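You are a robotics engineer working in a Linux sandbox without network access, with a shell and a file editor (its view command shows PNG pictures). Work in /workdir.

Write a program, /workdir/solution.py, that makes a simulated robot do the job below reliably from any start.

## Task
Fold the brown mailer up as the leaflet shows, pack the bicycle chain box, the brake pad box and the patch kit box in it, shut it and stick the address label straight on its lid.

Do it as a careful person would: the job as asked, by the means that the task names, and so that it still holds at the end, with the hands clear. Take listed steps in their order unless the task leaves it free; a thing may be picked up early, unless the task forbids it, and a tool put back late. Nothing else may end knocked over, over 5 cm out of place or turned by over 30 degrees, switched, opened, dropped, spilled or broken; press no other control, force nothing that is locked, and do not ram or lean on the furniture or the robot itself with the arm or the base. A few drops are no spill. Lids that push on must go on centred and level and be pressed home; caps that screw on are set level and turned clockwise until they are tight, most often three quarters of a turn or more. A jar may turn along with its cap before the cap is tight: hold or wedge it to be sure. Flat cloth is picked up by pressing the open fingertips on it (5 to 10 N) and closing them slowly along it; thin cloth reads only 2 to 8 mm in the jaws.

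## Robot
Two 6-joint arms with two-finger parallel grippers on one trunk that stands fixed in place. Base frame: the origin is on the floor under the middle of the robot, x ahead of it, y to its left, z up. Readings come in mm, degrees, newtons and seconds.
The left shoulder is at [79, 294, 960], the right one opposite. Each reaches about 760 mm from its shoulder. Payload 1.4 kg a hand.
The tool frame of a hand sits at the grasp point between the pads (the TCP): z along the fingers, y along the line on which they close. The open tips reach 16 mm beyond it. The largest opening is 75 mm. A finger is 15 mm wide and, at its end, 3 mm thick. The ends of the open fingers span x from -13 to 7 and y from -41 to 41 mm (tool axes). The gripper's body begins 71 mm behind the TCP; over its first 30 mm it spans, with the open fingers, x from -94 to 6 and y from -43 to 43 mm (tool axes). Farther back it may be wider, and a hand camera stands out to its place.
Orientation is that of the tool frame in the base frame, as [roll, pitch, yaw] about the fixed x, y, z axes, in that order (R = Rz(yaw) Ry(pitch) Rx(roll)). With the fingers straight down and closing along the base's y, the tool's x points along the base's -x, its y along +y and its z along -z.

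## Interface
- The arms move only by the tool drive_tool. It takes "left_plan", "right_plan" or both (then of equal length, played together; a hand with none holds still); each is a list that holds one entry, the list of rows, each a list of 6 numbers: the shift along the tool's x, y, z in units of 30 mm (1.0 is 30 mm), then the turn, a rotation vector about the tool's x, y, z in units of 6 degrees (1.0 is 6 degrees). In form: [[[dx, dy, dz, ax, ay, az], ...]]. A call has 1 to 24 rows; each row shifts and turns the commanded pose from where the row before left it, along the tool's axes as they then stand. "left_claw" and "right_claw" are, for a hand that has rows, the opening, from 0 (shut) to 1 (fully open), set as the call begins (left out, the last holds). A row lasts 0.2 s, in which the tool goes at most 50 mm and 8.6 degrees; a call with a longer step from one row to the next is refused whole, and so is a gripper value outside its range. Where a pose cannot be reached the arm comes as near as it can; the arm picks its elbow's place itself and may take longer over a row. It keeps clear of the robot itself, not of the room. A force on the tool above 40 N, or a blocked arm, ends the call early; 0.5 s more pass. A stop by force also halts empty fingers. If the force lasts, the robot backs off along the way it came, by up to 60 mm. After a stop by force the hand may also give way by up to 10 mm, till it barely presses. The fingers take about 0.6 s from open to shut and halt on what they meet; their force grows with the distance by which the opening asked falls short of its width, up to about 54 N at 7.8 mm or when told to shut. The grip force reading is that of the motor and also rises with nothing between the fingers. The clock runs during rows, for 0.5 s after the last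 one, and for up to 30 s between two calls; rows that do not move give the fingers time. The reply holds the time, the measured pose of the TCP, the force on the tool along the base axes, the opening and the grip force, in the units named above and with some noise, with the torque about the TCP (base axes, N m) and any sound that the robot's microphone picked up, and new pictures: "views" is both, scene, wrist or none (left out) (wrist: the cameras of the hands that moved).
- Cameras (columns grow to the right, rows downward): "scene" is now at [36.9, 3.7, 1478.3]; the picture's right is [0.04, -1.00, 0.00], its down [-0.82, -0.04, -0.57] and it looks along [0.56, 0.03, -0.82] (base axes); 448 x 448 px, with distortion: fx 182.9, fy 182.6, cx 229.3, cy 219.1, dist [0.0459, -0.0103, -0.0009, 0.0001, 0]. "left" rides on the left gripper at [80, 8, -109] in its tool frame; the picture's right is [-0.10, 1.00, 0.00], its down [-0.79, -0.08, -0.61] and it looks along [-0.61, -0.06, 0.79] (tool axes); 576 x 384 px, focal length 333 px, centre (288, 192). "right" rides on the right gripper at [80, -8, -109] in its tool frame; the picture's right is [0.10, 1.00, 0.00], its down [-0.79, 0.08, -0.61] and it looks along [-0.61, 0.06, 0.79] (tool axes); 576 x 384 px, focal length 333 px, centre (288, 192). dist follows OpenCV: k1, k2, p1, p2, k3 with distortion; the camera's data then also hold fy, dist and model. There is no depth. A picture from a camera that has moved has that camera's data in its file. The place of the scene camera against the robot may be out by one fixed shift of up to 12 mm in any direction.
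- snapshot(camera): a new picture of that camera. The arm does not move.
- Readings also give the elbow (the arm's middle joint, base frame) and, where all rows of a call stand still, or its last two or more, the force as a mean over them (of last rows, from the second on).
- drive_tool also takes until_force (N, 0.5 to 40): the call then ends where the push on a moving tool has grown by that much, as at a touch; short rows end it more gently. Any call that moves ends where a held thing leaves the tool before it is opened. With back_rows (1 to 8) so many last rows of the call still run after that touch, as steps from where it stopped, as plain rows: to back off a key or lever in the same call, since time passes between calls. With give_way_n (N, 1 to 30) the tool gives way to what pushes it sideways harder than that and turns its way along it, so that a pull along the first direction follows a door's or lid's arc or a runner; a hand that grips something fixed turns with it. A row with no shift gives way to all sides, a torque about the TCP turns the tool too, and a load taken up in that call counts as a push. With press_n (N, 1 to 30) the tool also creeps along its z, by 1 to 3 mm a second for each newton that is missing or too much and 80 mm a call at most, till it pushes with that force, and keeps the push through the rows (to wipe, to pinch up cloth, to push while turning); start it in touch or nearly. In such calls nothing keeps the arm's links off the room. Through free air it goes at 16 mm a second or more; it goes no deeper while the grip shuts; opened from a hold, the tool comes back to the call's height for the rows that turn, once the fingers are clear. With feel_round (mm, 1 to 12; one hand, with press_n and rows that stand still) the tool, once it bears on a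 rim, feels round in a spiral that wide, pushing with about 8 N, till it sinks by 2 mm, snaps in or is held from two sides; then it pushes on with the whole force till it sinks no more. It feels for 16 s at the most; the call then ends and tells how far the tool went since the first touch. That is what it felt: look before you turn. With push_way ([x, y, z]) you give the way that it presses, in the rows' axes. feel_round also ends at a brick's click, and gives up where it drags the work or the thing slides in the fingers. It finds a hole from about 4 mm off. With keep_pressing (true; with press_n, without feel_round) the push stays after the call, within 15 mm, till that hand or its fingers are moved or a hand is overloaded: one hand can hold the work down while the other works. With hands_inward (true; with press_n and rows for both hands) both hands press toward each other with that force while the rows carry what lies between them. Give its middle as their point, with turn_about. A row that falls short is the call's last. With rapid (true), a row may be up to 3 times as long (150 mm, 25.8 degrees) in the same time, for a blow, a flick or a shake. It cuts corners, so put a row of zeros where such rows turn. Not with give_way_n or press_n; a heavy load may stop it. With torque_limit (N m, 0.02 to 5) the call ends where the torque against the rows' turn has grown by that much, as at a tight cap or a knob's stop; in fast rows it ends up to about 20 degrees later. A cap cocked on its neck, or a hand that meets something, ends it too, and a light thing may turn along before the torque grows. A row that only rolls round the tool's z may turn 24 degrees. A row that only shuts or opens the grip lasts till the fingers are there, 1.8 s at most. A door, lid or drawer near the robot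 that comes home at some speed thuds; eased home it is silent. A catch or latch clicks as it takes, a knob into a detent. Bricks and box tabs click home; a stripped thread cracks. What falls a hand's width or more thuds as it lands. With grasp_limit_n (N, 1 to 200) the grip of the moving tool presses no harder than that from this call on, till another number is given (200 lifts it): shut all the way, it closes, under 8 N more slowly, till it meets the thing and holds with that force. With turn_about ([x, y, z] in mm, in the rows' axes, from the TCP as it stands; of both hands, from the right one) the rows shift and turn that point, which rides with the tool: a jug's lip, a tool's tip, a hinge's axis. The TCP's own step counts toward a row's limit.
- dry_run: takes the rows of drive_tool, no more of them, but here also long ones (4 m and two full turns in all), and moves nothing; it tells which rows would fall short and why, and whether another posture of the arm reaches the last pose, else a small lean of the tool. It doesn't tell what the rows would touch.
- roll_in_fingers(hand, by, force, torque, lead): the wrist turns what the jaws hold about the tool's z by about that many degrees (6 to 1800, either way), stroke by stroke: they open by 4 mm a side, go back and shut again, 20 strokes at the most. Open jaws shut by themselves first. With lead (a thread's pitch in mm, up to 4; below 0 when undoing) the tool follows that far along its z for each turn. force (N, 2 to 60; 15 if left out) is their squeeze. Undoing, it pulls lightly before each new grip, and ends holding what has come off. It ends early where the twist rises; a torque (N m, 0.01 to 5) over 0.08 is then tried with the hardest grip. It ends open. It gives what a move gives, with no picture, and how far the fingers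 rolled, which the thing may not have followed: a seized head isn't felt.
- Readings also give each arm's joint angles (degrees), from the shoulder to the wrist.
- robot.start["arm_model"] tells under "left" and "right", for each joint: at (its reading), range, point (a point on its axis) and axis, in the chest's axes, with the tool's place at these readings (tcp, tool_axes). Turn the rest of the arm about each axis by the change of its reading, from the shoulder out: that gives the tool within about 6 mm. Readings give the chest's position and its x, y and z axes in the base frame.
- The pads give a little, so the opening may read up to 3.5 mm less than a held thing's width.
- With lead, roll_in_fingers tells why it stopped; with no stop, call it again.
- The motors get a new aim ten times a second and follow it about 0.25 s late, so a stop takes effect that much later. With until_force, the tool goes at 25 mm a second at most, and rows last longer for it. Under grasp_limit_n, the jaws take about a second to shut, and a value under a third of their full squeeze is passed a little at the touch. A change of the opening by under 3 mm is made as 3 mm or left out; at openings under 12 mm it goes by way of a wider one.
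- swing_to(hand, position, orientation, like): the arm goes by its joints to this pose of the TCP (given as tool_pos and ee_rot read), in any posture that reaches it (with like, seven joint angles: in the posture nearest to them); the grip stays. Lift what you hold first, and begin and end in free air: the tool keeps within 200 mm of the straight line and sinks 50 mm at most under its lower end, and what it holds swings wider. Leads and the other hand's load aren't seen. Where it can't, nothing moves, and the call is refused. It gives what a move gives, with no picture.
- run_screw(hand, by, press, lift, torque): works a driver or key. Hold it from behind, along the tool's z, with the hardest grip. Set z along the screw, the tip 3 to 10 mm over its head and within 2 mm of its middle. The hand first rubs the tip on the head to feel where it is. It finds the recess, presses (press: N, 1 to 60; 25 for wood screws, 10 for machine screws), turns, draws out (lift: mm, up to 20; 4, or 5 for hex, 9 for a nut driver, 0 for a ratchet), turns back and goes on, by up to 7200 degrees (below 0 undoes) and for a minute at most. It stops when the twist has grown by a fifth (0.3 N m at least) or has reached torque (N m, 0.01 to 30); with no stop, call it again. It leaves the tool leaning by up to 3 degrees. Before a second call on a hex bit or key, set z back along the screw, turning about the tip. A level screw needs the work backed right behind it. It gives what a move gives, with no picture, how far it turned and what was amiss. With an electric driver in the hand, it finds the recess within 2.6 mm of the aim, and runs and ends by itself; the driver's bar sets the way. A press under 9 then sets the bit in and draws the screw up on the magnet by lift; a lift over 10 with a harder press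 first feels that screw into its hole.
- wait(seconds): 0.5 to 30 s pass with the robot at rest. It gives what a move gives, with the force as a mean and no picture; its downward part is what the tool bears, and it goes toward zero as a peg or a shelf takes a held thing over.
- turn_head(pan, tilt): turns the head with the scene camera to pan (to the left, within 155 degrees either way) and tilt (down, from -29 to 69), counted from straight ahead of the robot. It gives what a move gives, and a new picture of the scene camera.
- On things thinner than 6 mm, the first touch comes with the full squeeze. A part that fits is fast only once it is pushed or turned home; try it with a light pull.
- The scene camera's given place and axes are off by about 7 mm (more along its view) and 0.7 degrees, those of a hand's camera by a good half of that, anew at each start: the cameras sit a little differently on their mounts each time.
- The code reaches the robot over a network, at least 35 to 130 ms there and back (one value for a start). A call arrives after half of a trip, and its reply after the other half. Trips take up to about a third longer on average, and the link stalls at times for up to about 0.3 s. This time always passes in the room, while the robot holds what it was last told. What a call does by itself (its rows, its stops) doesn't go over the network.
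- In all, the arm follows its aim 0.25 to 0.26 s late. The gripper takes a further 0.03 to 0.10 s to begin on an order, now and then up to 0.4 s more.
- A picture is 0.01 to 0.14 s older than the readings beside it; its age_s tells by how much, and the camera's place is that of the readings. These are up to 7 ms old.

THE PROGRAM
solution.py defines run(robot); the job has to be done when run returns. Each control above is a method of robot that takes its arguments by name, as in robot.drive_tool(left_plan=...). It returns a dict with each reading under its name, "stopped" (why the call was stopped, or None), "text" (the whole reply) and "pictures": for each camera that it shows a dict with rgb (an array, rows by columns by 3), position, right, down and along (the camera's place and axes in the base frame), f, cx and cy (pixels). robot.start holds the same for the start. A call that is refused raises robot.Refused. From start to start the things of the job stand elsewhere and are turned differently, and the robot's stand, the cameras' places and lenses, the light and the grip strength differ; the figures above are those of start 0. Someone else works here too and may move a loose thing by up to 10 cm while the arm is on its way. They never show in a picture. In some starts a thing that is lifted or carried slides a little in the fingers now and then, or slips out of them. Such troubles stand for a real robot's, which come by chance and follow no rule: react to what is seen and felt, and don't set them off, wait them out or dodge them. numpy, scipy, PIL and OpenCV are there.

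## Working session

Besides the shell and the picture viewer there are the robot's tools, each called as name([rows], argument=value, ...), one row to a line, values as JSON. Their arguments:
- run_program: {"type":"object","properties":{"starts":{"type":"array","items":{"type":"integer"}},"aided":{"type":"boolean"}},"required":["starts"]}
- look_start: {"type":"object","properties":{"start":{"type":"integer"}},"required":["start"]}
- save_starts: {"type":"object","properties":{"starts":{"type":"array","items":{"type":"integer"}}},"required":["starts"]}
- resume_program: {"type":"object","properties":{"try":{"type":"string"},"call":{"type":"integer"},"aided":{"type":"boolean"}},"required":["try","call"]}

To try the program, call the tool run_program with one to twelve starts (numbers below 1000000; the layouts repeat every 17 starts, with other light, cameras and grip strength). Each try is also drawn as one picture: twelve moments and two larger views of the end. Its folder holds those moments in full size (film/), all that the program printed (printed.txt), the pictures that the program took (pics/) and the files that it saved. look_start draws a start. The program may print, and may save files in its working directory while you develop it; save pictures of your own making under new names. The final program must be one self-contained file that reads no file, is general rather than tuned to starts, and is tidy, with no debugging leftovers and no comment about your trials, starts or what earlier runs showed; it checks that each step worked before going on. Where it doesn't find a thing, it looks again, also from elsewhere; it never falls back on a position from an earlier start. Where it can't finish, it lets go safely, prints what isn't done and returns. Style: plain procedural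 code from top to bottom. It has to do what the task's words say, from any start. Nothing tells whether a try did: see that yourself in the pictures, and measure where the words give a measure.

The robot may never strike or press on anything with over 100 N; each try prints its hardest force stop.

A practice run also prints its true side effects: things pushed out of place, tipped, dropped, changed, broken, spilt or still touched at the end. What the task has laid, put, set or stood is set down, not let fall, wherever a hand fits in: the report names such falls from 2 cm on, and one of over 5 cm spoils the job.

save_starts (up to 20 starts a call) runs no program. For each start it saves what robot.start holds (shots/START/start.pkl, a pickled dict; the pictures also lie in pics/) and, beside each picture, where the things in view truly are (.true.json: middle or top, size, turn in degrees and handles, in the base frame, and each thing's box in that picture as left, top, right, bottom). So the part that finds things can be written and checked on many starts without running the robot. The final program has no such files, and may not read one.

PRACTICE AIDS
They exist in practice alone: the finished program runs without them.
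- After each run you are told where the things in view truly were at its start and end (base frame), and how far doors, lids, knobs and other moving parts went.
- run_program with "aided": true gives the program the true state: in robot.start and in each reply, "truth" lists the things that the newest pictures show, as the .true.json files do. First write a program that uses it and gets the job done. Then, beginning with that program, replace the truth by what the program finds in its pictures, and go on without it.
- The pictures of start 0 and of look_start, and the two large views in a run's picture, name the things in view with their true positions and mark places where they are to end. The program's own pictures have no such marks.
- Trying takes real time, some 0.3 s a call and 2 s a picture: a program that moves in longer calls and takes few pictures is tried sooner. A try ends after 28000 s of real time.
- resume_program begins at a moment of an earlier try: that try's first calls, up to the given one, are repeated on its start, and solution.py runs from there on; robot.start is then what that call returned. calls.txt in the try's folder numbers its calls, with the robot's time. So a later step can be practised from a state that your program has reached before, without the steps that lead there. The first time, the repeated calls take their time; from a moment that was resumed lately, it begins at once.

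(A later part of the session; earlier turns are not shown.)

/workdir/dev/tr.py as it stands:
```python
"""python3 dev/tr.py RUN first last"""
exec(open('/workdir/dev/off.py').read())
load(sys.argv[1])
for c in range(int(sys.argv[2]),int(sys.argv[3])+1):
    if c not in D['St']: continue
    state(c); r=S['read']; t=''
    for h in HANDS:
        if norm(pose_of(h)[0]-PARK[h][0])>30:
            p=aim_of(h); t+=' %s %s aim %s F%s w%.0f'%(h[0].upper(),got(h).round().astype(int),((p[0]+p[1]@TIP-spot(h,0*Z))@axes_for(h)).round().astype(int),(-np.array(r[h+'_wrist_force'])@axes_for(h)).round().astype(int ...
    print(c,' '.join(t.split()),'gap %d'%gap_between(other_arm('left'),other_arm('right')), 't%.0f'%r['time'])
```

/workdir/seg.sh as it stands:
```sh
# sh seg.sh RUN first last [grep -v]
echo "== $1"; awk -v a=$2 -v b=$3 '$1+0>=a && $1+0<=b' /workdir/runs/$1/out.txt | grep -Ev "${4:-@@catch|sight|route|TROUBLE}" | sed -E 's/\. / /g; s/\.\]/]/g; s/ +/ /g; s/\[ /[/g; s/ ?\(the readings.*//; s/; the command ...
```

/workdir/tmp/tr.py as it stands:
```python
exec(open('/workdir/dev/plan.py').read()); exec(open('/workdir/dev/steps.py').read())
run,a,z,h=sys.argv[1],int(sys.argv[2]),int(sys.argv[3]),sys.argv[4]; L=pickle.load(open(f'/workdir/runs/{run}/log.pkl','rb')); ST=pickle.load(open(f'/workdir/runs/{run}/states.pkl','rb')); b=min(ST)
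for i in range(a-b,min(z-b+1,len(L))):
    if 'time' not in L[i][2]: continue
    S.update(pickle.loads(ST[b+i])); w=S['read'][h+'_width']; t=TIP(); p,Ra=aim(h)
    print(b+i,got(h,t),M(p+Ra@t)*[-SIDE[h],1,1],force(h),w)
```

```bash
cd /workdir && W=200 sh seg.sh 103_start410 1360 1600 '@@|route' | cut -c1-200; tail -5 runs/103_start410/out.txt | cut -c1-300
```

```text
== 103_start410
1360 @shut r [8 -23 83] [1 3 -2] w36 l=64 B[-2 3 1] t0
1364 @shut r [8 -24 81] [0 1 -4] w34 tf=118 B[-2 3 1] t0
1369 @shut r [7 -31 83] [0 -1 -1] w41 tf=104 B[-2 3 1] t0
1373 @shut r [10 -48 72] [-0 -1 -0] w46 l=78 tf=100 B[-3 2 1] t0
1375 @shut r [10 -49 68] [-1 -2 -4] w50 l=80 tf=98 B[-3 2 1] t0
1379 @shut r [4 -47 66] [-2 -1 -7] w50 B[0 7 -2] t0
1381 @home r [7 -45 65] [-1 1 -12] w50 B[0 7 -2] t0
1391 look 0.91 at [402 75 -89] err [-8.1 -1.6 0.3] tf+17 llw+5 lwt-6 liw+6 rlw+11 | fw=90 bw=90 l=81 tf=97 lfe=89 lbe=89 llw=93 low=90 lwt=94 liw=85 rfe=89 rbe=89 rlw=97 row=90 rwt=86 riw=94
1391 STEP taking the label 
1393 look at label [585.4 -323.7 99.6] 0.98 err [-13.6 -9.7 -0.4]
1393 pitch 28 22.6 
1399 @ready r [410 123 76] [-1 1 3] w36 B[0 0 0] t0
1405 @pinched r [405 159 76] [0 1 -1] w0 B[0 0 0] t0
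1413 @taken r [412 121 137] [1 -0 2] w0 B[0 0 0] t0
1414 STEP laying the label on 
1421 sight left 0.76 78 at [401 75 -89] err [-8.8 -1.6 0.5] tf+17 llw+5 rlw+11
1422 label 0.93 [4.1 4.4 -0.8] 33.0 
1425 sight left 0.74 79 at [401 75 -89] err [-9.2 -1.7 0.5] tf+17 llw+5 rlw+11
1426 label 0.91 [1.1 -1.9 1 ] 30.2 
1428 @laid r [22 -16 73] [-2 1 -2] w0 B[1 0 0] t0
1430 sight left 0.90 54 at [401 75 -89] err [-9 -1.7 0.5] tf+17 llw+5 rlw+11
1438 @slipped r [24 -42 81] [2 -1 -1] w8 B[1 0 0] t0
1441 STEP shutting the lid 
1441 GAVE UP shutting the lid did not succeed 
1430 sight left 0.90 54 at [401.  75. -89.] err [-9.  -1.7  0.5] tf+17 llw+5 rlw+11
1438 @slipped r [ 24. -42. 81.] [ 2. -1. -1.] w8  B[1 0 0] t0
1441 STEP shutting the lid 
1441 GAVE UP shutting the lid did not succeed 
END calls 1445 sim 2171.3 real 4451 cpu 207
```

```bash
cd /workdir && a=$(grep -m1 'STEP shutting' runs/103_start409/out.txt | awk '{print $1}'); W=175 sh seg.sh 103_start409 $((a-2)) 1130 '@@|route|sight' | cut -c1-175
```

```text
== 103_start409
828 look 0.95 at [401 79 -94] err [-1.4 -0.9 0.4] rlw+38 | fw=90 bw~89 tf=48 lfe=89 lbe=89 llw=94 low=90 lwt=87 liw=92 rfe=89 rbe=89 rlw=66 row=90 rwt=87 riw=92
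828 STEP shutting the lid 
835 @on top l [89 -15 52] [0 2 -17] w0 liw=85 lwt=94 B[-1 0 0] t0
844 @shut r [8 12 151] [1 -1 0] w75 l=1 B[0 -1 0] t0
848 @shut r [8 -1 156] [0 -2 -1] w75 l=7 B[0 -1 0] t0
852 @shut r [7 -15 152] [1 -2 0] w75 l=16 B[-1 -1 0] t0
855 @shut r [8 -30 149] [-1 -4 -3] w75 l=21 B[-9 -2 -5] t0
857 !! w 2 (right hand): the held thing left the tool
861 !! w 2 (right hand): the held thing left the tool
866 @shut r [6 -29 158] [-6 5 -13] w44 l=18 B[-23 0 -14] t0
867 watch 0.25 [0 0 0] -1.3 48.2 
871 @shut r [6 -20 152] [-8 6 -15] w43 l=12 tf=79 B[-23 0 -14] t0
872 watch 0.78 [2.8 8.3 0 ] 25.5 66.4 
876 @shut r [-4 -11 137] [-3 2 -12] w42 l=26 tf=83 B[10 -3 7] t0
877 watch 0.13 [0 0 0] 25.5 66.4 
881 @shut r [-6 -9 132] [-5 2 -14] w39 tf=95 B[10 -3 7] t0
882 watch 0.41 [0 0 0] 25.5 66.4 
886 @shut r [-6 -7 131] [-6 3 -14] w37 tf=100 B[10 -3 7] t0
887 watch 0.44 [0 0 0] 25.5 66.4 
891 @shut r [-7 -1 130] [-9 4 -15] w37 tf=106 B[11 -3 8] t0
895 @shut r [-9 3 130] [-9 4 -17] w37 l=23 tf=110 B[11 -2 8] t0
899 @shut r [-10 5 131] [-8 4 -17] w37 B[11 -2 8] t0
904 @shut r [5 -34 83] [-1 -1 -1] w41 riw=84 rwt=95 l=10 tf=66 B[26 2 0] t0
907 @shut r [10 -43 77] [1 1 -0] w46 B[26 2 0] t0
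911 @shut r [10 -51 66] [-1 -0 1] w50 B[26 2 0] t0
914 @shut r [8 -51 61] [1 -0 -0] w50 B[26 2 0] t0
916 @home r [12 -50 54] [-4 3 -11] w50 B[26 2 0] t0
926 look 0.94 at [422 86 -98] err [0.4 -1.4 0.6] lwt-6 liw+6 rlw+41 rwt-6 riw+6 | fw=91 bw~89 l=10 tf=66 lfe=89 lbe=89 llw=94 low=90 lwt=94 liw=85 rfe=89 rbe=89 rlw=66 row=90 
926 STEP shutting the lid 
947 look 0.97 at [419 75 -91] err [-0.3 -1 0.1] lwt-6 liw+6 rlw+44 rwt-5 riw+6 | fw=89 bw~90 l=9 tf=62 lfe=89 lbe=89 llw=94 low=90 lwt=94 liw=85 rfe=89 rbe=89 rlw=66 row=90 rw
955 @on top l [90 -12 52] [1 0 -19] w0 B[0 0 0] t0
965 @shut r [9 -3 153] [-1 1 1] w75 l=12 B[1 -1 0] t0
969 @shut r [9 -17 151] [1 -1 1] w75 l=19 B[1 -1 0] t0
973 @shut r [9 -30 150] [1 -6 -1] w75 l=23 B[-5 -2 -3] t0
980 @shut r [6 -21 140] [2 -6 -3] w46 tf=71 B[-15 -2 -11] t0
981 watch 0.78 [2.2 16.8 -0.1] 26.4 67.1 
985 @shut r [7 -19 131] [-2 -2 -1] w43 tf=92 B[-10 -4 -6] t0
986 watch 0.81 [1.2 13.1 0.1] 25.8 91.0 
990 @shut r [7 -18 124] [-4 -5 -8] w43 tf=106 B[-6 -6 -6] t0
991 watch 0.71 [-5.3 10.6 -0 ] 26.0 104.0 
995 @shut r [1 -11 120] [-5 -6 -10] w41 rwt=96 tf=117 B[1 -2 -5] t0
996 watch 0.37 [0 0 0] 26.0 104.0 
1000 @shut r [-1 -7 117] [-5 -4 -12] w39 tf=127 B[1 -2 -5] t0
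1001 watch 0.39 [0 0 0] 26.0 104.0 
1005 @shut r [-3 -3 115] [-5 -5 -12] w37 tf=134 B[1 -2 -5] t0
1009 @shut r [-5 -2 111] [-3 -6 -13] w37 tf=138 B[1 -2 -5] t0
1013 @shut r [-6 -3 109] [-4 -6 -13] w37 B[1 -2 -5] t0
1018 @shut r [6 -38 83] [4 1 -11] w42 rwt=94 bw=91 l=17 tf=126 B[-51 11 2] t0
1022 @shut r [4 -36 87] [-4 2 -14] w47 l=13 tf=114 B[-51 11 2] t0
1026 @shut r [-5 -38 88] [-5 2 -13] w50 l=16 tf=104 B[-47 15 2] t0
1030 @shut r [-5 -37 87] [-7 3 -17] w50 B[-47 15 2] t0
1032 @home r [-4 -35 84] [-6 4 -21] w50 l=20 B[-47 15 2] t2
1033 !! 17 (right hand): the held thing left the tool
1043 look 0.90 at [311 85 -111] err [-1.6 -0.7 0.4] lwt-5 liw+6 rwt-6 riw+6 | fw=90 bw=90 l=9 tf=76 lfe=89 lbe=89 llw=94 low=90 lwt=94 liw=86 rfe=89 rbe=89 rlw=66 row=90 rwt=9
1049 look 0.88 at [314 86 -111] err [1 0.3 -0.2] lwt-5 liw+6 rwt-6 riw+6 | fw=90 bw=90 l=9 tf=76 lfe=89 lbe=89 llw=94 low=90 lwt=94 liw=86 rfe=89 rbe=89 rlw=66 row=90 rwt=94 r
1049 STEP folding the right wing 
1070 look 0.96 at [419 77 -90] err [-0.1 -0.2 -0 ] lwt-5 liw+6 rwt-6 riw+6 | fw=90 bw~90 l=9 tf=83 lfe=89 lbe=89 llw=94 low=90 lwt=94 liw=86 rfe=89 rbe=89 rlw=66 row=90 rwt=94
1080 @wall l [86 -21 34] [0 -0 -14] w9 14 l=7 tf=108 B[1 -1 0] t0
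1095 @wing r [42 28 95] [-0 0 -0] w0 l=4 rlw=158 tf=103 B[1 -1 0] t0
1109 look 0.96 at [425 71 -89] err [-0.3 0.1 0.6] lwt-4 liw+5 rwt-6 riw+6 | fw=90 bw~89 l=8 tf=83 lfe=89 lbe=89 llw=94 low=90 lwt=93 liw=86 rfe=89 rbe=89 rlw=92 row=90 rwt=94 
1109 STEP shutting the lid 
1116 @on top l [89 -14 52] [-0 1 -17] w0 B[-1 0 0] t0
1125 @shut r [7 -2 153] [-1 0 -0] w75 l=11 B[-1 0 0] t0
1128 @shut r [7 -15 151] [-0 0 0] w75 l=18 B[-1 0 0] t0
```

```bash
cd /workdir && a=$(grep -m1 'STEP folding the right wing' runs/103_start409/out.txt | awk '{print $1}'); W=200 sh seg.sh 103_start409 $((a-2)) 828 '@@|route' | cut -c1-200; grep -h "watch" runs/103_start4{02,05,06,08,11,13,14,16,18}/out.txt | sed -E 's/\. / /g; s/ +/ /g' | cut -c1-70 | paste - - - - - | cut -c1-250
```

```text
== 103_start409
681 look 0.95 at [402 82 -94] err [-0.2 -0.4 -0 ] | fw=89 bw=89 lfe=89 lbe=89 low=90 lwt=86 liw=93 rfe=89 rbe=89 row=90 rwt=87 riw=92
681 STEP folding the right wing 
683 sight left 0.76 83 at [402 82 -94] err [0.3 0.3 -0.2] 
689 @wall l [85 -18 34] [1 2 -16] w9 14 B[-2 -2 0] t0
691 sight right 0.80 60 at [402 82 -94] err [0.6 1.2 0 ] 
719 @wing r [40 35 98] [1 3 2] w0 l=-9 rlw=139 B[4 -1 2] t0
733 look 0.94 at [405 81 -92] err [-0.8 -0.6 -0.2] rlw+34 | fw=90 bw=89 lfe=89 lbe=89 low=90 lwt=86 liw=93 rfe=89 rbe=89 rlw=66 row=90 rwt=87 riw=92
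733 STEP folding the left wing 
735 sight right 0.62 117 at [405 81 -92] err [-0.8 -0.6 -0.2] rlw+34
743 @wall r [85 -24 33] [2 -1 -13] w9 13 B[-1 -1 0] t0
745 sight left 0.79 56 at [404 80 -92] err [-0.7 -0.7 0.3] rlw+34
768 @wing l [40 37 97] [-1 0 0] w0 llw=166 l=-3 B[0 0 -1] t0
782 look 0.94 at [400 81 -94] err [-0.5 -0.7 0.3] rlw+27 | fw=89 bw~89 lfe=89 lbe=89 llw=94 low=90 lwt=86 liw=93 rfe=89 rbe=89 rlw=66 row=90 rwt=87 riw=92
782 STEP bending the tuck flap 
784 sight left 0.64 101 at [400 81 -94] err [-0.5 -0.7 0.3] rlw+27
792 @wall l [84 -18 35] [-1 1 -15] w9 14 B[0 -2 0] t0
794 sight right 0.80 88 at [400 82 -94] err [-1 1.5 0.2] rlw+26
812 @tuck r [29 46 153] [-2 3 -2] w2 tf=86 B[0 -2 0] t0
828 look 0.95 at [401 79 -94] err [-1.4 -0.9 0.4] rlw+38 | fw=90 bw~89 tf=48 lfe=89 lbe=89 llw=94 low=90 lwt=87 liw=92 rfe=89 rbe=89 rlw=66 row=90 rwt=87 riw=92
828 STEP shutting the lid 
783 watch 0.85 [0.7 3.9 0.1] 33.3 45.5 	786 watch 0.78 [ 1.5 -0.3 0 ] 40.6 59.0 	791 watch 0.87 [-0.2 -2.9 0 ] 48.5 68.6 	796 watch 0.88 [-1.1 -1.1 -0 ] 52.9 90.5 	801 watch 0.85 [-2.5 0.4 -0 ] 47.1 107.6 
847 watch 0.83 [ 0.8 6.2 -0 ] 32.5 50.2 	852 watch 0.83 [0.3 0.5 0 ] 39.8 63.9 	857 watch 0.80 [ 0.1 -2.7 0 ] 47.9 69.4 	862 watch 0.72 [-1.4 -1 -0 ] 52.2 91.4 	867 watch 0.55 [0 0 0.] 52.2 91.4 
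847 watch 0.79 [0.6 3.1 0.1] 32.8 45.9 	852 watch 0.78 [-0.3 -0.5 0 ] 40.1 60.9 	856 watch 0.75 [ 0.5 -2.4 0 ] 46.3 70.6 	861 watch 0.84 [-3.2 0.2 -0.2] 52.4 92.0 	866 watch 0.55 [0 0 0.] 52.4 92.0 
811 watch 0.84 [1.7 3.1 0.1] 32.9 46.3 	814 watch 0.83 [ 0.6 -0.4 0 ] 41.0 59.5 	819 watch 0.79 [-0.6 -3.1 0 ] 47.8 68.3 	824 watch 0.86 [-0.8 -1.6 -0 ] 54.0 87.6 	829 watch 0.74 [ 0 -0.2 0 ] 54.3 102.1 
789 watch 0.70 [-0.9 7.2 0 ] 31.4 47.5 	793 watch 0.74 [ 1.5 -0.9 0 ] 38.9 64.0 	798 watch 0.72 [ 0.6 -1.8 -0 ] 47.3 72.1 	803 watch 0.82 [-3.7 -1.3 -0.1] 54.4 89.5 	808 watch 0.83 [ 0.1 -1.9 0 ] 50.5 103.7 
1089 watch 0.80 [0.7 3 0.1] 32.3 47.5 	1094 watch 0.81 [ 0.1 -0.6 -0 ] 40.7 60.7 	1098 watch 0.64 [-0.8 -1.4 -0 ] 45.1 71.6 	1103 watch 0.72 [ 0.7 -3.2 0.1] 51.8 86.9 	1107 watch 0.60 [-1.6 1.3 -0.1] 56.2 109.7 
802 watch 0.79 [0 3 0.1] 32.7 42.7 	806 watch 0.72 [1.7 0.2 0 ] 40.1 60.1 	811 watch 0.81 [ 1 -3.3 0.1] 47.6 71.0 	816 watch 0.83 [-1.4 -1 0 ] 53.1 86.6 	821 watch 0.89 [-2.9 -0.6 -0 ] 54.7 101.7 
1162 watch 0.87 [1.4 3.8 0.1] 33.1 45.4 	1165 watch 0.83 [0.5 0.7 0 ] 39.7 60.5 	1170 watch 0.81 [ 0.5 -3.4 0 ] 48.9 68.5 	1175 watch 0.81 [-2.2 -0.7 0 ] 49.3 92.3 	1180 watch 0.85 [-0.7 0.7 0.1] 49.6 106.5 
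```

```bash
cd /workdir && for r in runs/103_start4*; do echo $r; grep -E "@wing|TROUBLE" $r/out.txt | sed -E 's/\. / /g; s/\.\]/]/g; s/ +/ /g; s/\[ /[/g' | cut -c1-140; done; cat dev/off.py
```

```text
runs/103_start402
648 @wing r [41 37 97] [-2 4 1] w0 l=-3 rlw=164 B[1 -1 0] t0
697 @wing l [40 36 97] [-1 1 1] w0 llw=165 l=-3 B[2 2 0] t0
runs/103_start405
557 TROUBLE the bicycle chain box is not where it was seen 
708 @wing r [41 37 97] [-0 1 0] w0 l=-3 rlw=165 B[-1 -1 0] t0
755 @wing l [40 37 97] [-0 -1 0] w0 llw=166 l=-3 B[0 2 -1] t0
runs/103_start406
67 TROUBLE the bicycle chain box is not where it was seen 
676 TROUBLE the side wall is not between the fingers 
714 TROUBLE the side wall is not between the fingers 
732 TROUBLE the side wall is not between the fingers 
771 TROUBLE the side wall is not between the fingers 
runs/103_start408
588 TROUBLE the arm was stopped: stopped in row 7 (right hand): the held thing left the tool; the commanded pose is now the measured one 
705 @wing r [41 35 97] [-1 2 0] w0 l=-1 rlw=162 B[0 -1 0] t0
753 @wing l [40 35 97] [-2 -1 1] w0 llw=165 l=-1 B[1 0 -1] t0
runs/103_start409
59 TROUBLE the bicycle chain box is not where it was seen 
719 @wing r [40 35 98] [1 3 2] w0 l=-9 rlw=139 B[4 -1 2] t0
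768 @wing l [40 37 97] [-1 0 0] w0 llw=166 l=-3 B[0 0 -1] t0
1095 @wing r [42 28 95] [-0 0 -0] w0 l=4 rlw=158 tf=103 B[1 -1 0] t0
runs/103_start410
657 @wing r [41 36 96] [-1 1 -1] w0 l=-3 rlw=166 B[0 -3 0] t0
703 @wing l [42 37 98] [-1 0 -0] w0 llw=166 B[1 2 -1] t0
runs/103_start411
676 @wing r [40 36 96] [0 -1 -2] w0 l=-3 rlw=165 B[0 -1 0] t0
721 @wing l [40 36 98] [-1 1 1] w0 llw=165 l=-3 B[-1 0 0] t0
runs/103_start413
630 @wing r [41 36 97] [0 0 -1] w0 l=-3 rlw=166 B[-1 -3 0] t0
679 @wing l [40 36 96] [-1 -0 0] w0 llw=163 B[1 0 0] t0
runs/103_start414
87 TROUBLE the arm was stopped: stopped in row 24 (right hand): the arm was blocked (hand on something outside); the commanded pose is now t
624 TROUBLE the fingers are caught on top of the side wall 
779 TROUBLE the bicycle chain box is not between the fingers 
926 @wing r [41 38 97] [0 2 -0] w0 rlw=165 l=-3 B[1 -1 -1] t0
974 @wing l [40 37 99] [-0 -0 0] w0 l=-3 llw=166 B[0 2 1] t0
runs/103_start415
712 @wing r [40 36 98] [-1 1 0] w0 l=-3 rlw=164 B[0 -1 0] t0
778 @wing l [40 37 98] [-1 -0 -1] w0 llw=168 l=-4 B[0 -2 0] t0
runs/103_start416
667 @wing r [41 35 97] [-1 1 0] w0 rlw=164 l=-3 B[0 -2 0] t0
712 @wing l [41 36 97] [-0 1 1] w0 llw=164 B[1 2 -1] t0
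runs/103_start418
954 @wing r [44 42 98] [-13 -7 -3] w0 lwt=90 liw=91 rlw=40 l=18 B[-12 7 -5] t0
1021 @wing r [42 28 94] [-2 0 -1] w0 rlw=159 l=4 B[0 -1 0] t0
1070 @wing l [41 31 97] [-1 1 -1] w0 llw=162 l=4 B[1 1 0] t0
import glob,sys
for f in sorted(glob.glob('/workdir/final/[a-z]_*.py'))+['/workdir/dev/hooks.py']: exec(compile(open(f).read(),f,'exec'))
D['out']=sys.stdout; S['casts']={k:[] for k in PARTS}
def load(run):
    d=glob.glob('/workdir/runs/%s'%run)[0]; D['St']=pickle.load(open(d+'/states.pkl','rb')); D['Sh']=pickle.load(open(d+'/shots.pkl','rb')); return D['Sh']
def state(call): S.update(pickle.loads(D['St'][call]))
def shot(s,keep=False):
    st=pickle.loads(D['St'][s['call']-1])
    if not keep: S.update(st)
    old=S['read']; S['read']=st['read']; r=dict(s['pic'],rgb=cv2.imdecode(s['pic']['rgb'],1),camera=s['camera'],arms={h:(read_pose(h),width_of(h)) for h in HANDS}); S['read']=old; return r
def draw(view,place=None,ang=None,mask=True):
    im=view['rgb'][...,::-1].copy()
    if mask: im[view['free']==0]=im[view['free']==0]//4*3+np.uint8([50,0,0])
    if place is not None:
        _,_,px,n,ends=visible_edges(view,panel_poses(place,ang))
        for p,e in zip(px,ends): cv2.circle(im,tuple(np.rint(p*16).astype(int)),14,(0,255,0) if e else (0,0,255),-1,cv2.LINE_AA,4)
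    return im[::-1,::-1] if 'dist' not in view else cv2.resize(im[110:302,80:368],None,fx=2,fy=2)
def sheet(ims,cols=3,scale=.7):
    ims=list(ims); ims+=[0*ims[0]]*(-len(ims)%cols); cv2.imwrite('/workdir/tmp/a.png',cv2.resize(np.vstack([np.hstack(ims[i:i+cols]) for i in range(0,len(ims),cols)]),None,fx=scale,fy=scale,interpolation=cv2.INTER_AREA))
```

```bash
cd /workdir && python3 dev/tr.py 103_start409 690 725 | cut -c1-170; W=200 sh seg.sh 103_start418 905 1000 '@@|route' | cut -c1-200; python3 dev/tr.py 103_start418 925 956 | cut -c1-170
```

```text
690 L [ 85 -18 34] aim [108 -89 -11] F[ 1 2 -14] w9 R [149 66 130] aim [147 66 131] F[ 0 -1 0] w0 gap 198 t1112
691 L [ 85 -17 34] aim [108 -88 -11] F[ 1 2 -14] w9 R [149 66 130] aim [148 66 131] F[ 0 -1 0] w0 gap 198 t1112
692 L [ 85 -17 34] aim [108 -88 -11] F[ 1 2 -14] w9 R [110 71 101] aim [107 73 102] F[ 0 -1 1] w0 gap 169 t1114
693 L [ 85 -17 34] aim [108 -88 -11] F[ 0 2 -15] w9 R [106 74 102] aim [104 75 103] F[-1 1 -1] w0 gap 167 t1115
694 L [ 85 -17 34] aim [108 -88 -11] F[ 1 3 -15] w9 R [108 74 101] aim [105 75 103] F[ 1 -4 1] w0 gap 169 t1116
695 L [ 85 -17 34] aim [108 -88 -11] F[ 1 2 -15] w9 R [106 73 101] aim [103 74 105] F[ 0 -2 1] w0 gap 166 t1117
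696 L [ 85 -17 34] aim [108 -88 -11] F[ 0 2 -16] w9 R [112 58 99] aim [111 59 104] F[ 1 -2 1] w0 gap 168 t1118
697 L [ 85 -17 34] aim [108 -88 -11] F[ 0 2 -15] w9 R [114 50 101] aim [113 50 105] F[ 0 -3 1] w0 gap 167 t1119
698 L [ 85 -17 34] aim [108 -88 -11] F[ -1 3 -15] w9 R [114 45 101] aim [111 40 103] F[ 0 -2 0] w0 gap 166 t1120
699 L [ 85 -17 34] aim [108 -88 -11] F[ 0 3 -15] w9 R [113 43 99] aim [109 34 102] F[ 0 -1 0] w0 gap 165 t1121
700 L [ 85 -17 34] aim [108 -88 -11] F[ 0 3 -16] w9 R [107 38 103] aim [103 24 102] F[-1 -4 0] w0 gap 157 t1122
701 L [ 85 -17 34] aim [108 -88 -11] F[ 0 2 -16] w9 R [107 36 103] aim [103 19 97] F[-1 -3 0] w0 gap 156 t1123
702 L [ 85 -17 34] aim [108 -88 -11] F[ 0 3 -15] w9 R [108 32 98] aim [103 16 94] F[-1 -2 -1] w0 gap 158 t1124
703 L [ 85 -17 34] aim [108 -88 -11] F[ 0 1 -14] w9 R [102 26 97] aim [96 10 95] F[-3 -2 0] w0 gap 151 t1125
704 L [ 85 -17 34] aim [108 -88 -11] F[ 0 2 -15] w9 R [94 2 85] aim [87 5 96] F[-1 2 2] w0 gap 141 t1126
705 L [ 85 -17 34] aim [108 -88 -11] F[ 0 1 -14] w9 R [95 9 91] aim [ 86 24 110] F[-1 1 2] w0 gap 142 t1127
706 L [ 86 -17 34] aim [108 -88 -11] F[ -1 2 -15] w9 R [95 16 96] aim [ 85 37 119] F[-2 1 2] w0 gap 143 t1128
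707 L [ 86 -17 34] aim [108 -88 -11] F[ 0 1 -14] w9 R [ 84 21 100] aim [ 74 39 124] F[-1 -2 3] w0 gap 133 t1129
708 L [ 86 -17 34] aim [108 -88 -11] F[ 0 1 -13] w9 R [ 73 19 100] aim [ 64 35 124] F[-2 0 2] w0 gap 122 t1130
709 L [ 86 -17 34] aim [108 -88 -11] F[ 0 1 -14] w9 R [64 19 99] aim [ 55 34 125] F[-2 2 1] w0 gap 114 t1131
710 L [ 86 -17 34] aim [108 -88 -11] F[ 0 1 -14] w9 R [55 21 98] aim [ 45 35 126] F[ 0 -3 4] w0 gap 106 t1132
711 L [ 86 -17 34] aim [108 -88 -11] F[ 0 1 -15] w9 R [47 26 97] aim [ 36 40 128] F[0 0 3] w0 gap 100 t1133
712 L [ 86 -17 34] aim [108 -88 -11] F[ 2 0 -14] w9 R [ 38 32 100] aim [ 29 49 130] F[0 2 2] w0 gap 82 t1134
713 L [ 86 -17 34] aim [108 -88 -11] F[ 1 1 -13] w9 R [38 34 99] aim [ 32 54 127] F[-2 2 2] w0 gap 81 t1135
714 L [ 86 -17 34] aim [108 -88 -11] F[ 0 1 -14] w9 R [38 35 99] aim [ 35 56 125] F[-2 4 0] w0 gap 81 t1136
715 L [ 86 -17 34] aim [108 -88 -11] F[ 1 1 -14] w9 R [38 36 98] aim [ 38 57 123] F[0 2 0] w0 gap 81 t1137
716 L [ 86 -17 34] aim [108 -88 -11] F[ 1 1 -14] w9 R [39 36 98] aim [ 41 57 121] F[1 3 3] w0 gap 81 t1138
717 L [ 86 -17 34] aim [108 -88 -11] F[ 1 1 -13] w9 R [39 35 98] aim [ 44 57 120] F[1 2 2] w0 gap 81 t1139
718 L [ 86 -17 34] aim [108 -88 -11] F[ 1 0 -14] w9 R [40 35 98] aim [ 46 58 119] F[1 3 2] w0 gap 82 t1140
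719 L [ 86 -17 34] aim [108 -88 -11] F[ 1 0 -14] w9 R [40 35 98] aim [ 46 58 119] F[1 3 2] w0 gap 82 t1140
720 L [ 86 -17 34] aim [108 -88 -11] F[ 0 1 -14] w9 R [40 35 98] aim [ 46 58 119] F[1 1 1] w0 gap 82 t1143
721 L [ 86 -17 34] aim [108 -88 -11] F[ 0 1 -14] w9 R [87 12 95] aim [84 19 98] F[0 3 0] w0 gap 134 t1145
722 L [ 86 -17 34] aim [108 -88 -11] F[ -1 1 -14] w9 R [141 17 126] aim [140 17 130] F[ 1 -1 1] w0 gap 183 t1146
723 L [ 86 -17 34] aim [108 -88 -11] F[ -1 2 -14] w9 gap 320 t1149
724 L [ 85 -13 37] aim [ 86 -17 34] F[-1 1 0] w9 gap 320 t1152
725 L [ 85 -13 37] aim [ 86 -17 34] F[0 0 0] w30 gap 320 t1153
== 103_start418
906 sight left 0.72 97 at [401 71 -94] err [-5 -2.4 -0.8] 
914 @wall l [85 -21 36] [2 -1 -10] w9 14 B[0 -1 0] t0
916 sight right 0.83 59 at [401 71 -94] err [-5.3 -1.9 -0.8] 
954 @wing r [44 42 98] [-13 -7 -3] w0 lwt=90 liw=91 rlw=40 l=18 B[-12 7 -5] t0
968 look 0.96 at [388 76 -98] err [-4.7 -3.1 -0.1] | fw=90 bw=91 l=8 lfe=89 lbe=89 low=90 lwt=90 liw=89 rfe=89 rbe=89 rlw=21 row=90 rwt=85 riw=94
968 STEP folding the right wing 
970 sight right 0.72 67 at [386 77 -99] err [-6.7 -2 -0.6] 
989 look 0.97 at [411 64 -91] err [-4.8 -2.6 -0.5] | fw=90 bw~91 l=8 lfe=89 lbe=89 low=90 lwt=90 liw=89 rfe=89 rbe=89 rlw=21 row=90 rwt=85 riw=94
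991 sight left 0.75 75 at [412 65 -91] err [-4.5 -2.2 -0.6] 
997 @wall l [84 -20 36] [1 -3 -12] w9 14 B[0 -1 0] t0
999 sight right 0.72 89 at [411 65 -91] err [-5.1 -1.5 -0.5] 
925 L [ 84 -21 36] aim [111 -89 -9] F[ 1 -1 -11] w9 R [114 44 101] aim [111 33 102] F[ 0 -2 0] w0 gap 167 t1572
926 L [ 84 -21 36] aim [111 -89 -9] F[ 0 0 -11] w9 R [112 42 100] aim [109 29 100] F[ 0 -2 0] w0 gap 165 t1573
927 L [ 84 -21 36] aim [111 -89 -9] F[ 1 -1 -12] w9 R [108 37 100] aim [104 20 100] F[-1 1 0] w0 gap 160 t1575
928 L [ 84 -21 36] aim [111 -89 -9] F[ 0 -1 -11] w9 R [107 34 101] aim [103 16 99] F[-1 -3 -1] w0 gap 158 t1576
929 L [ 84 -21 36] aim [111 -89 -9] F[ -1 -1 -12] w9 R [101 32 101] aim [97 8 98] F[-1 -4 0] w0 gap 151 t1577
930 L [ 84 -21 36] aim [111 -89 -9] F[ 2 0 -13] w9 R [101 29 100] aim [97 4 96] F[-1 -3 1] w0 gap 151 t1578
931 L [ 84 -21 36] aim [111 -89 -9] F[ 0 0 -13] w9 R [ 93 26 100] aim [89 -4 94] F[-1 -4 -1] w0 gap 142 t1579
932 L [ 84 -21 36] aim [111 -89 -9] F[ 1 0 -13] w9 R [ 92 25 101] aim [89 -8 93] F[-2 -4 -1] w0 gap 141 t1580
933 L [ 84 -21 36] aim [111 -89 -9] F[ 0 -1 -12] w9 R [ 86 24 101] aim [ 81 -14 89] F[-3 -5 -2] w0 gap 135 t1581
934 L [ 84 -21 36] aim [111 -89 -9] F[ 0 0 -12] w9 R [ 85 24 100] aim [ 79 -19 87] F[-4 -6 -2] w0 gap 133 t1582
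935 L [ 84 -21 36] aim [111 -89 -9] F[ 0 0 -12] w9 R [ 84 23 100] aim [ 78 -23 86] F[-4 -5 -4] w0 gap 133 t1583
936 L [ 84 -22 36] aim [111 -89 -9] F[ 1 0 -12] w10 R [ 73 19 100] aim [ 68 -29 83] F[-6 -8 -2] w0 gap 121 t1584
937 L [ 85 -22 36] aim [111 -89 -9] F[ -1 -1 -13] w10 R [70 21 98] aim [ 60 -31 77] F[-9 -6 -8] w0 gap 118 t1585
938 L [ 85 -22 36] aim [111 -89 -9] F[ -2 0 -14] w10 R [70 22 98] aim [ 56 -22 82] F[-8 -5 -4] w0 gap 118 t1586
939 L [ 85 -22 36] aim [111 -89 -9] F[ -1 0 -14] w10 R [66 23 98] aim [ 51 -24 83] F[-9 -4 -4] w0 gap 116 t1587
940 L [ 85 -22 36] aim [111 -89 -9] F[ -1 2 -14] w10 R [57 29 97] aim [ 40 -25 80] F[-10 -6 -5] w0 gap 110 t1589
941 L [ 85 -22 36] aim [111 -89 -9] F[ -3 1 -14] w10 R [58 29 98] aim [ 40 -21 85] F[-8 -7 -3] w0 gap 110 t1590
942 L [ 85 -22 36] aim [111 -89 -9] F[ -1 0 -14] w10 R [58 29 98] aim [ 38 -26 87] F[-9 -6 -3] w0 gap 110 t1591
943 L [ 86 -23 36] aim [111 -89 -9] F[ -2 0 -14] w10 R [55 34 97] aim [ 28 -23 83] F[-14 -6 -6] w0 gap 108 t1592
944 L [ 86 -23 36] aim [111 -89 -9] F[ -2 1 -14] w10 R [56 36 98] aim [29 -7 89] F[-10 -4 -1] w0 gap 106 t1593
945 L [ 86 -23 36] aim [111 -89 -9] F[ -2 1 -15] w10 R [55 36 97] aim [ 21 -15 90] F[-11 -4 -6] w0 gap 105 t1594
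946 L [ 92 -25 35] aim [111 -89 -9] F[ -3 2 -16] w10 R [48 42 97] aim [14 -1 89] F[-14 -4 -6] w0 gap 86 t1596
947 L [ 92 -25 35] aim [111 -89 -9] F[ -3 3 -17] w10 R [48 44 98] aim [19 9 92] F[-9 -5 -2] w0 gap 86 t1596
948 L [ 92 -25 35] aim [111 -89 -9] F[ -2 3 -16] w10 R [47 44 97] aim [13 1 92] F[-12 -4 -4] w0 gap 86 t1598
949 L [ 92 -25 35] aim [111 -89 -9] F[ -3 3 -16] w10 R [46 44 97] aim [ 7 -7 92] F[-14 -5 -4] w0 gap 84 t1599
950 L [ 93 -26 35] aim [111 -89 -9] F[ -4 2 -16] w10 R [45 43 98] aim [ 3 -15 92] F[-14 -6 -5] w0 gap 84 t1600
951 L [ 93 -26 35] aim [111 -89 -9] F[ -3 3 -17] w10 R [45 43 98] aim [ 1 -19 92] F[-14 -5 -4] w0 gap 84 t1601
952 L [ 93 -26 35] aim [111 -89 -9] F[ -4 3 -16] w10 R [45 43 98] aim [ 0 -24 92] F[-13 -7 -4] w0 gap 84 t1602
953 L [ 93 -26 35] aim [111 -89 -9] F[ -4 3 -17] w10 R [44 42 98] aim [ -1 -28 92] F[-13 -7 -3] w0 gap 85 t1603
954 L [ 93 -26 35] aim [111 -89 -9] F[ -4 3 -17] w10 R [44 42 98] aim [ -1 -28 92] F[-13 -7 -3] w0 gap 85 t1603
955 L [ 93 -26 35] aim [111 -89 -9] F[ -4 3 -17] w10 R [44 42 98] aim [ -1 -28 92] F[-13 -7 -3] w0 gap 85 t1606
956 L [ 90 -27 35] aim [111 -89 -9] F[ -2 0 -13] w10 R [ 84 22 100] aim [84 19 98] F[-1 1 0] w0 gap 135 t1609
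```

```bash
cd /workdir && cat tmp/v.py; cat final/b_vision.py | sed -n 1,125p
```

```text
exec(open('/workdir/dev/off.py').read())
Sh=load(sys.argv[1]); a,b=int(sys.argv[2]),int(sys.argv[3]); sel=[s for s in Sh if a<=s['call']<=b]
if len(sys.argv)>4: sel=[s for s in sel if s['call'] in map(int,sys.argv[4].split(','))]
ims=[]
for s in sel:
    im=cv2.imdecode(s['pic']['rgb'],1)[...,::-1]
    im=np.ascontiguousarray(im[::-1,::-1] if s['camera']!='scene' else cv2.resize(im[110:302,80:368],None,fx=2,fy=2)); cv2.putText(im,'%d %s'%(s['call'],s['camera'][0]),(5,20),0,.7,(0,0,255),2); ims.append(im)
print([s['call'] for s in sel]); sheet(ims,3,float(__import__('os').environ.get('SC',.8)))
#: Pictures. A view is a picture with the camera's true pose ('R', 'eye') and the maps made from it
CAMERA_MOUNT = {hand: (np.array([80, 8*SIDE[hand], -110.]), Rotation.from_matrix([[-.0975*SIDE[hand], -.7869, -.6093], [.9952, -.0771*SIDE[hand], -.0596*SIDE[hand]], [0, -.6122, .7907]]).as_matrix()) for hand in HANDS}
def project(view, points):
    """Pixel coordinates of points in the room."""
    local = (points-view['eye'])@view['R']; xy = local[..., :2]/np.maximum(local[..., 2:], 5.)
    if 'dist' in view:
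        k1, k2, p1, p2, k3 = view['dist']; x = xy[..., 0]; y = xy[..., 1]; r2 = np.minimum(x*x+y*y, 4); gain = 1+r2*(k1+r2*(k2+r2*k3))
        xy = np.stack([x*gain+2*p1*x*y+p2*(r2+2*x*x), y*gain+p1*(r2+2*y*y)+2*p2*x*y], -1)
    return xy*[view['f'], view.get('fy', view['f'])]+[view['cx']-.5, view['cy']-.5]
def nudged(view, change):
    """The view with its camera turned about its own axes and shifted."""
    return dict(view, R=view['R']@turn(change[:3]), eye=view['eye']+change[3:])
def sample(image, pixels, order=1): return map_coordinates(image, [pixels[..., 1], pixels[..., 0]], order=order, cval=0)
def paint(image, pixels, value): cv2.fillPoly(image, [np.rint(np.clip(pixels, -4000, 4000)*16).astype(np.int32)], value, cv2.LINE_8, 4)
def hull(pixels): return cv2.convexHull(pixels.astype(np.float32))[:, 0]
def make_view(picture, R, eye, parts, casts):
    """Adds the camera's pose, a mask of what the arms leave free, and maps of brownness and shade to a picture.

    casts gathers how brown grey things have looked to this camera."""
    view = dict(picture, R=R, eye=eye); rgb = cv2.GaussianBlur(picture['rgb'].astype(np.float32), (0, 0), .6); total = rgb.sum(2)+30
    free = np.ones(total.shape, np.float32); corners = np.array([(x, y, 0) for x in (-1, 1) for y in (-1, 1)])@R.T
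    for points, radius in parts:
        ahead = points[(points-eye)@R[:, 2] > 20+radius]
        if len(ahead): paint(free, hull(project(view, (ahead[:, None]+corners*(radius+2.5)).reshape(-1, 3))), 0)
    red, green, blue = rgb.transpose(2, 0, 1); red = np.maximum(red, (red > 245)*(1.55*green-.55*blue))
    brown = (red-blue-2*np.maximum(red-2*green+blue-.06*total, 0))/np.minimum(total, 450); grey = brown[(free > 0) & (total > 230) & (abs(brown) < .08)]
    if len(grey) > 500: casts.append(np.percentile(grey, 40))
    brown -= np.percentile(casts or [0], 40); card = np.clip((brown-.065)/.035, -1, 1); dark = (total < 150) & (cv2.dilate(card, np.ones((7, 7))) < 1)
    view.update(colour=rgb/total[..., None], open=free, free=free*~dark, brown=brown, card=card*free*~dark, shade=np.log(total))
    return view
def ignore_floor(view, front):
    """What is dim and lies beyond the table's front edge does not count as card, however brown it is."""
    rows, columns = np.indices(view['card'].shape); normal = cross(Y, [front, 0, TABLE]-view['eye'])@view['R']
    beyond = (columns-view['cx'])*normal[0]+(rows-view['cy'])*normal[1]+view['f']*normal[2] > 0; lit = view['shade'][(view['card'] > .9) & ~beyond]
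    if len(lit): view['card'][beyond & (view['shade'] < np.percentile(lit, 75)-.45) & (view['card'] > 0)] = 0
def edge_samples(spacing=7.):
    """Points along the panels' edges: the panel's number, the point, the edge's direction and its outward normal."""
    rows = []
    for number, outline in enumerate(OUTLINES):
        for a, b in zip(outline, np.roll(outline, -1, 0)):
            length = norm(b-a); along = unit(b-a)
            if length > 10: rows += [(number, *(a+s*along), *along, *cross(along, Z)) for s in np.linspace(3, length-3, max(2, int(length/spacing)))]
    rows = np.array(rows)
    return rows[:, 0].astype(int), rows[:, 1:4], rows[:, 4:7], rows[:, 7:]
def flat_map():
    """The number of the panel at each mm of the flat blank."""
    numbers = np.full((520, 520), -1, np.int32)
    for number, outline in enumerate(OUTLINES): paint(numbers, outline[:, :2]+260, number)
    return numbers
EDGE_PANEL, EDGE_POINT, EDGE_ALONG, EDGE_OUT = edge_samples()
FLAT_MAP = flat_map()
def cast(poses, eye, targets):
    """The first panel (or -1) on the ray to each target, and the share of the way at which it lies."""
    R, t = poses; origin = np.einsum('pij,pi->pj', R, eye-t)[:, None]; rays = (targets-eye)@R
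    share = -origin[..., 2]/(rays[..., 2]+1e-9); cell = np.clip(origin[..., :2]+share[..., None]*rays[..., :2]+260.5, 0, 519).astype(int)
    share = np.where((FLAT_MAP[cell[..., 1], cell[..., 0]] == np.arange(len(R))[:, None]) & (share > 0), share, np.inf)
    return np.where(np.isfinite(share.min(0)), share.argmin(0), -1), share.min(0)
def carried(poses, panels, points): return np.einsum('nij,nj->ni', poses[0][panels], points)+poses[1][panels]
def visible_edges(view, poses):
    """The edge samples that the camera sees: panel, flat point, pixel, normal in the picture, and whether the card ends there."""
    R = poses[0][EDGE_PANEL]; points = carried(poses, EDGE_PANEL, EDGE_POINT); rays = points-view['eye']; far = np.linalg.norm(rays, axis=1)
    outward = np.einsum('nij,nj->ni', R, EDGE_OUT); across = np.cross(np.einsum('nij,nj->ni', R, EDGE_ALONG), rays); sideways = np.linalg.norm(across, axis=1)
    across *= (np.sign((across*outward).sum(1))/(sideways+1e-9))[:, None]
    seen = (cast(poses, view['eye'], points-outward)[1] > 1-6/far) & (sideways > .3*far) & (rays@view['R'][:, 2] > 40)
    beyond, share = cast(poses, view['eye'], points+across*(2+2*far/view['f'])[:, None]); ends = beyond < 0
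    seen &= ends | (abs((poses[0][beyond, :, 2]*R[:, :, 2]).sum(1)) < .85) | (abs(share-1)*far > 15)
    flat = EDGE_POINT+np.outer(ends*np.sign((across*R[:, :, 2]).sum(1)), Z*CARD/2); points = carried(poses, EDGE_PANEL, flat)
    pixels = project(view, points); along = project(view, points+np.einsum('nij,nj->ni', R, EDGE_ALONG))-pixels; normals = along[:, ::-1]*[1, -1]
    normals *= (np.sign((normals*(project(view, points+across)-pixels)).sum(1))/(np.linalg.norm(normals, axis=1)+1e-9))[:, None]
    seen &= (sample(view['free'], pixels+3*normals, 0) > 0) & (sample(view['free'], pixels-3*normals, 0) > 0)
    return EDGE_PANEL[seen], flat[seen], pixels[seen], normals[seen], ends[seen]
def edge_strength(view, pixels, normals, ends, span):
    """How strong an edge is at each offset along the normals: the card's end by colour, a fold by shade."""
    offsets = np.arange(-span-3, span+3.1, .5); line = pixels[:, None]+normals[:, None]*offsets[:, None]
    brown = np.clip(sample(view['brown'], line), -.02, .26); shade = sample(view['shade'], line); free = sample(view['free'], line, 0)
    steps = abs(shade[:, 3:]-shade[:, :-3]); folds = (steps[:, 2:-7]+steps[:, 4:-5]+steps[:, 5:-4]+steps[:, 7:-2])/4
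    strength = np.where(ends[:, None], (brown[:, 3:-9]-brown[:, 9:-3])/.12, folds/.14)
    return offsets[6:-6], strength*free[:, 2:-10]*free[:, 10:-2]
def silhouette(view, poses):
    image = np.zeros(view['card'].shape, np.uint8)
    for R, t, outline in zip(*poses, OUTLINES): paint(image, project(view, outline@R.T+t), 1)
    return image
def likeness(views, place, angles, folds=True):
    """How well the mailer in this state explains the views, in square centimetres of card."""
    poses = panel_poses(place, angles); total = 0.
    for view in views:
        total += cv2.sumElems(view['card']*silhouette(view, poses))[0]*view['pixel']**2/100
        if folds and 'dist' not in view:
            _, _, pixels, normals, ends = visible_edges(view, poses); strength = edge_strength(view, pixels, normals, ends, 1.5)[1].max(1, initial=0)
            total += .6*(np.minimum(strength, 1)-.45).sum()
    return total
def search_place(views, place, angles, steps):
    """Climbs to the place at which the mailer's silhouette fits best."""
    place = np.array(place, float); best = likeness(views, place, angles, False)
    for step in steps:
        for _ in range(6):
            trials = [place+sign*step*way for way in (X, Y, .4*Z) for sign in (-1, 1)]; scores = [likeness(views, trial, angles, False) for trial in trials]
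            if max(scores) <= best: break
            best = max(scores); place = trials[np.argmax(scores)]
    return place
def search_angles(views, place, angles, expected, names, offsets):
    """Tries each named fold at the offsets from its angle and keeps the best, leaning to what is expected."""
    angles = dict(angles)
    for name in names:
        low, high = {'floor': (0, 50), 'lid': (-30, 92), 'outer': (0, 100)}.get(name.split()[-1], (-30, 125)); trials = [angles[name]]+[a for a in angles[name]+offsets if low <= a <= high]
        scores = [likeness(views, place, {**angles, name: a})-min(2.5, ((a-expected[name])/15)**2) for a in trials]
        angles[name] = trials[np.argmax(scores)]
    return angles
def fit_mailer(views, start, mean, covariance, spans):
    """Refines a state on the edges in the views. It holds the place, the fold angles and a change of each camera's pose.

    Returns the state, its covariance, the share of the visible outline that was found, and that outline's number of samples."""
    x = np.array(start, float); prior = np.linalg.inv(covariance)
    def misses(x):
        poses = panel_poses(x[:3], dict(zip(NAMES, x[3:20])))
        return np.concatenate([((project(nudged(view, change), carried(poses, panels, flat))-targets)*normals).sum(1) for view, change, (panels, flat, targets, normals) in zip(views, x[20:].reshape(-1, 6), matches)])
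    for span in spans:
        poses = panel_poses(x[:3], dict(zip(NAMES, x[3:20]))); matches = []; weights = []; outline = []
        for view, change in zip(views, x[20:].reshape(-1, 6)):
            panels, flat, pixels, normals, ends = visible_edges(nudged(view, change), poses); wide = 'dist' in view
            offsets, strength = edge_strength(view, pixels, normals, ends, max(2, span//2) if wide else span)
            best = (strength*(1-.4*(offsets/span)**2)).argmax(1); peak = strength[np.arange(len(best)), best]
            near = np.maximum(strength-.6*peak[:, None], 0)*(abs(offsets-offsets[best, None]) <= 1.5); offset = near@offsets/(near.sum(1)+1e-9)
            found = (peak > (.3 if wide else .45)) & (ends | (not wide))
            matches.append((panels[found], flat[found], (pixels+normals*offset[:, None])[found], normals[found]))
```

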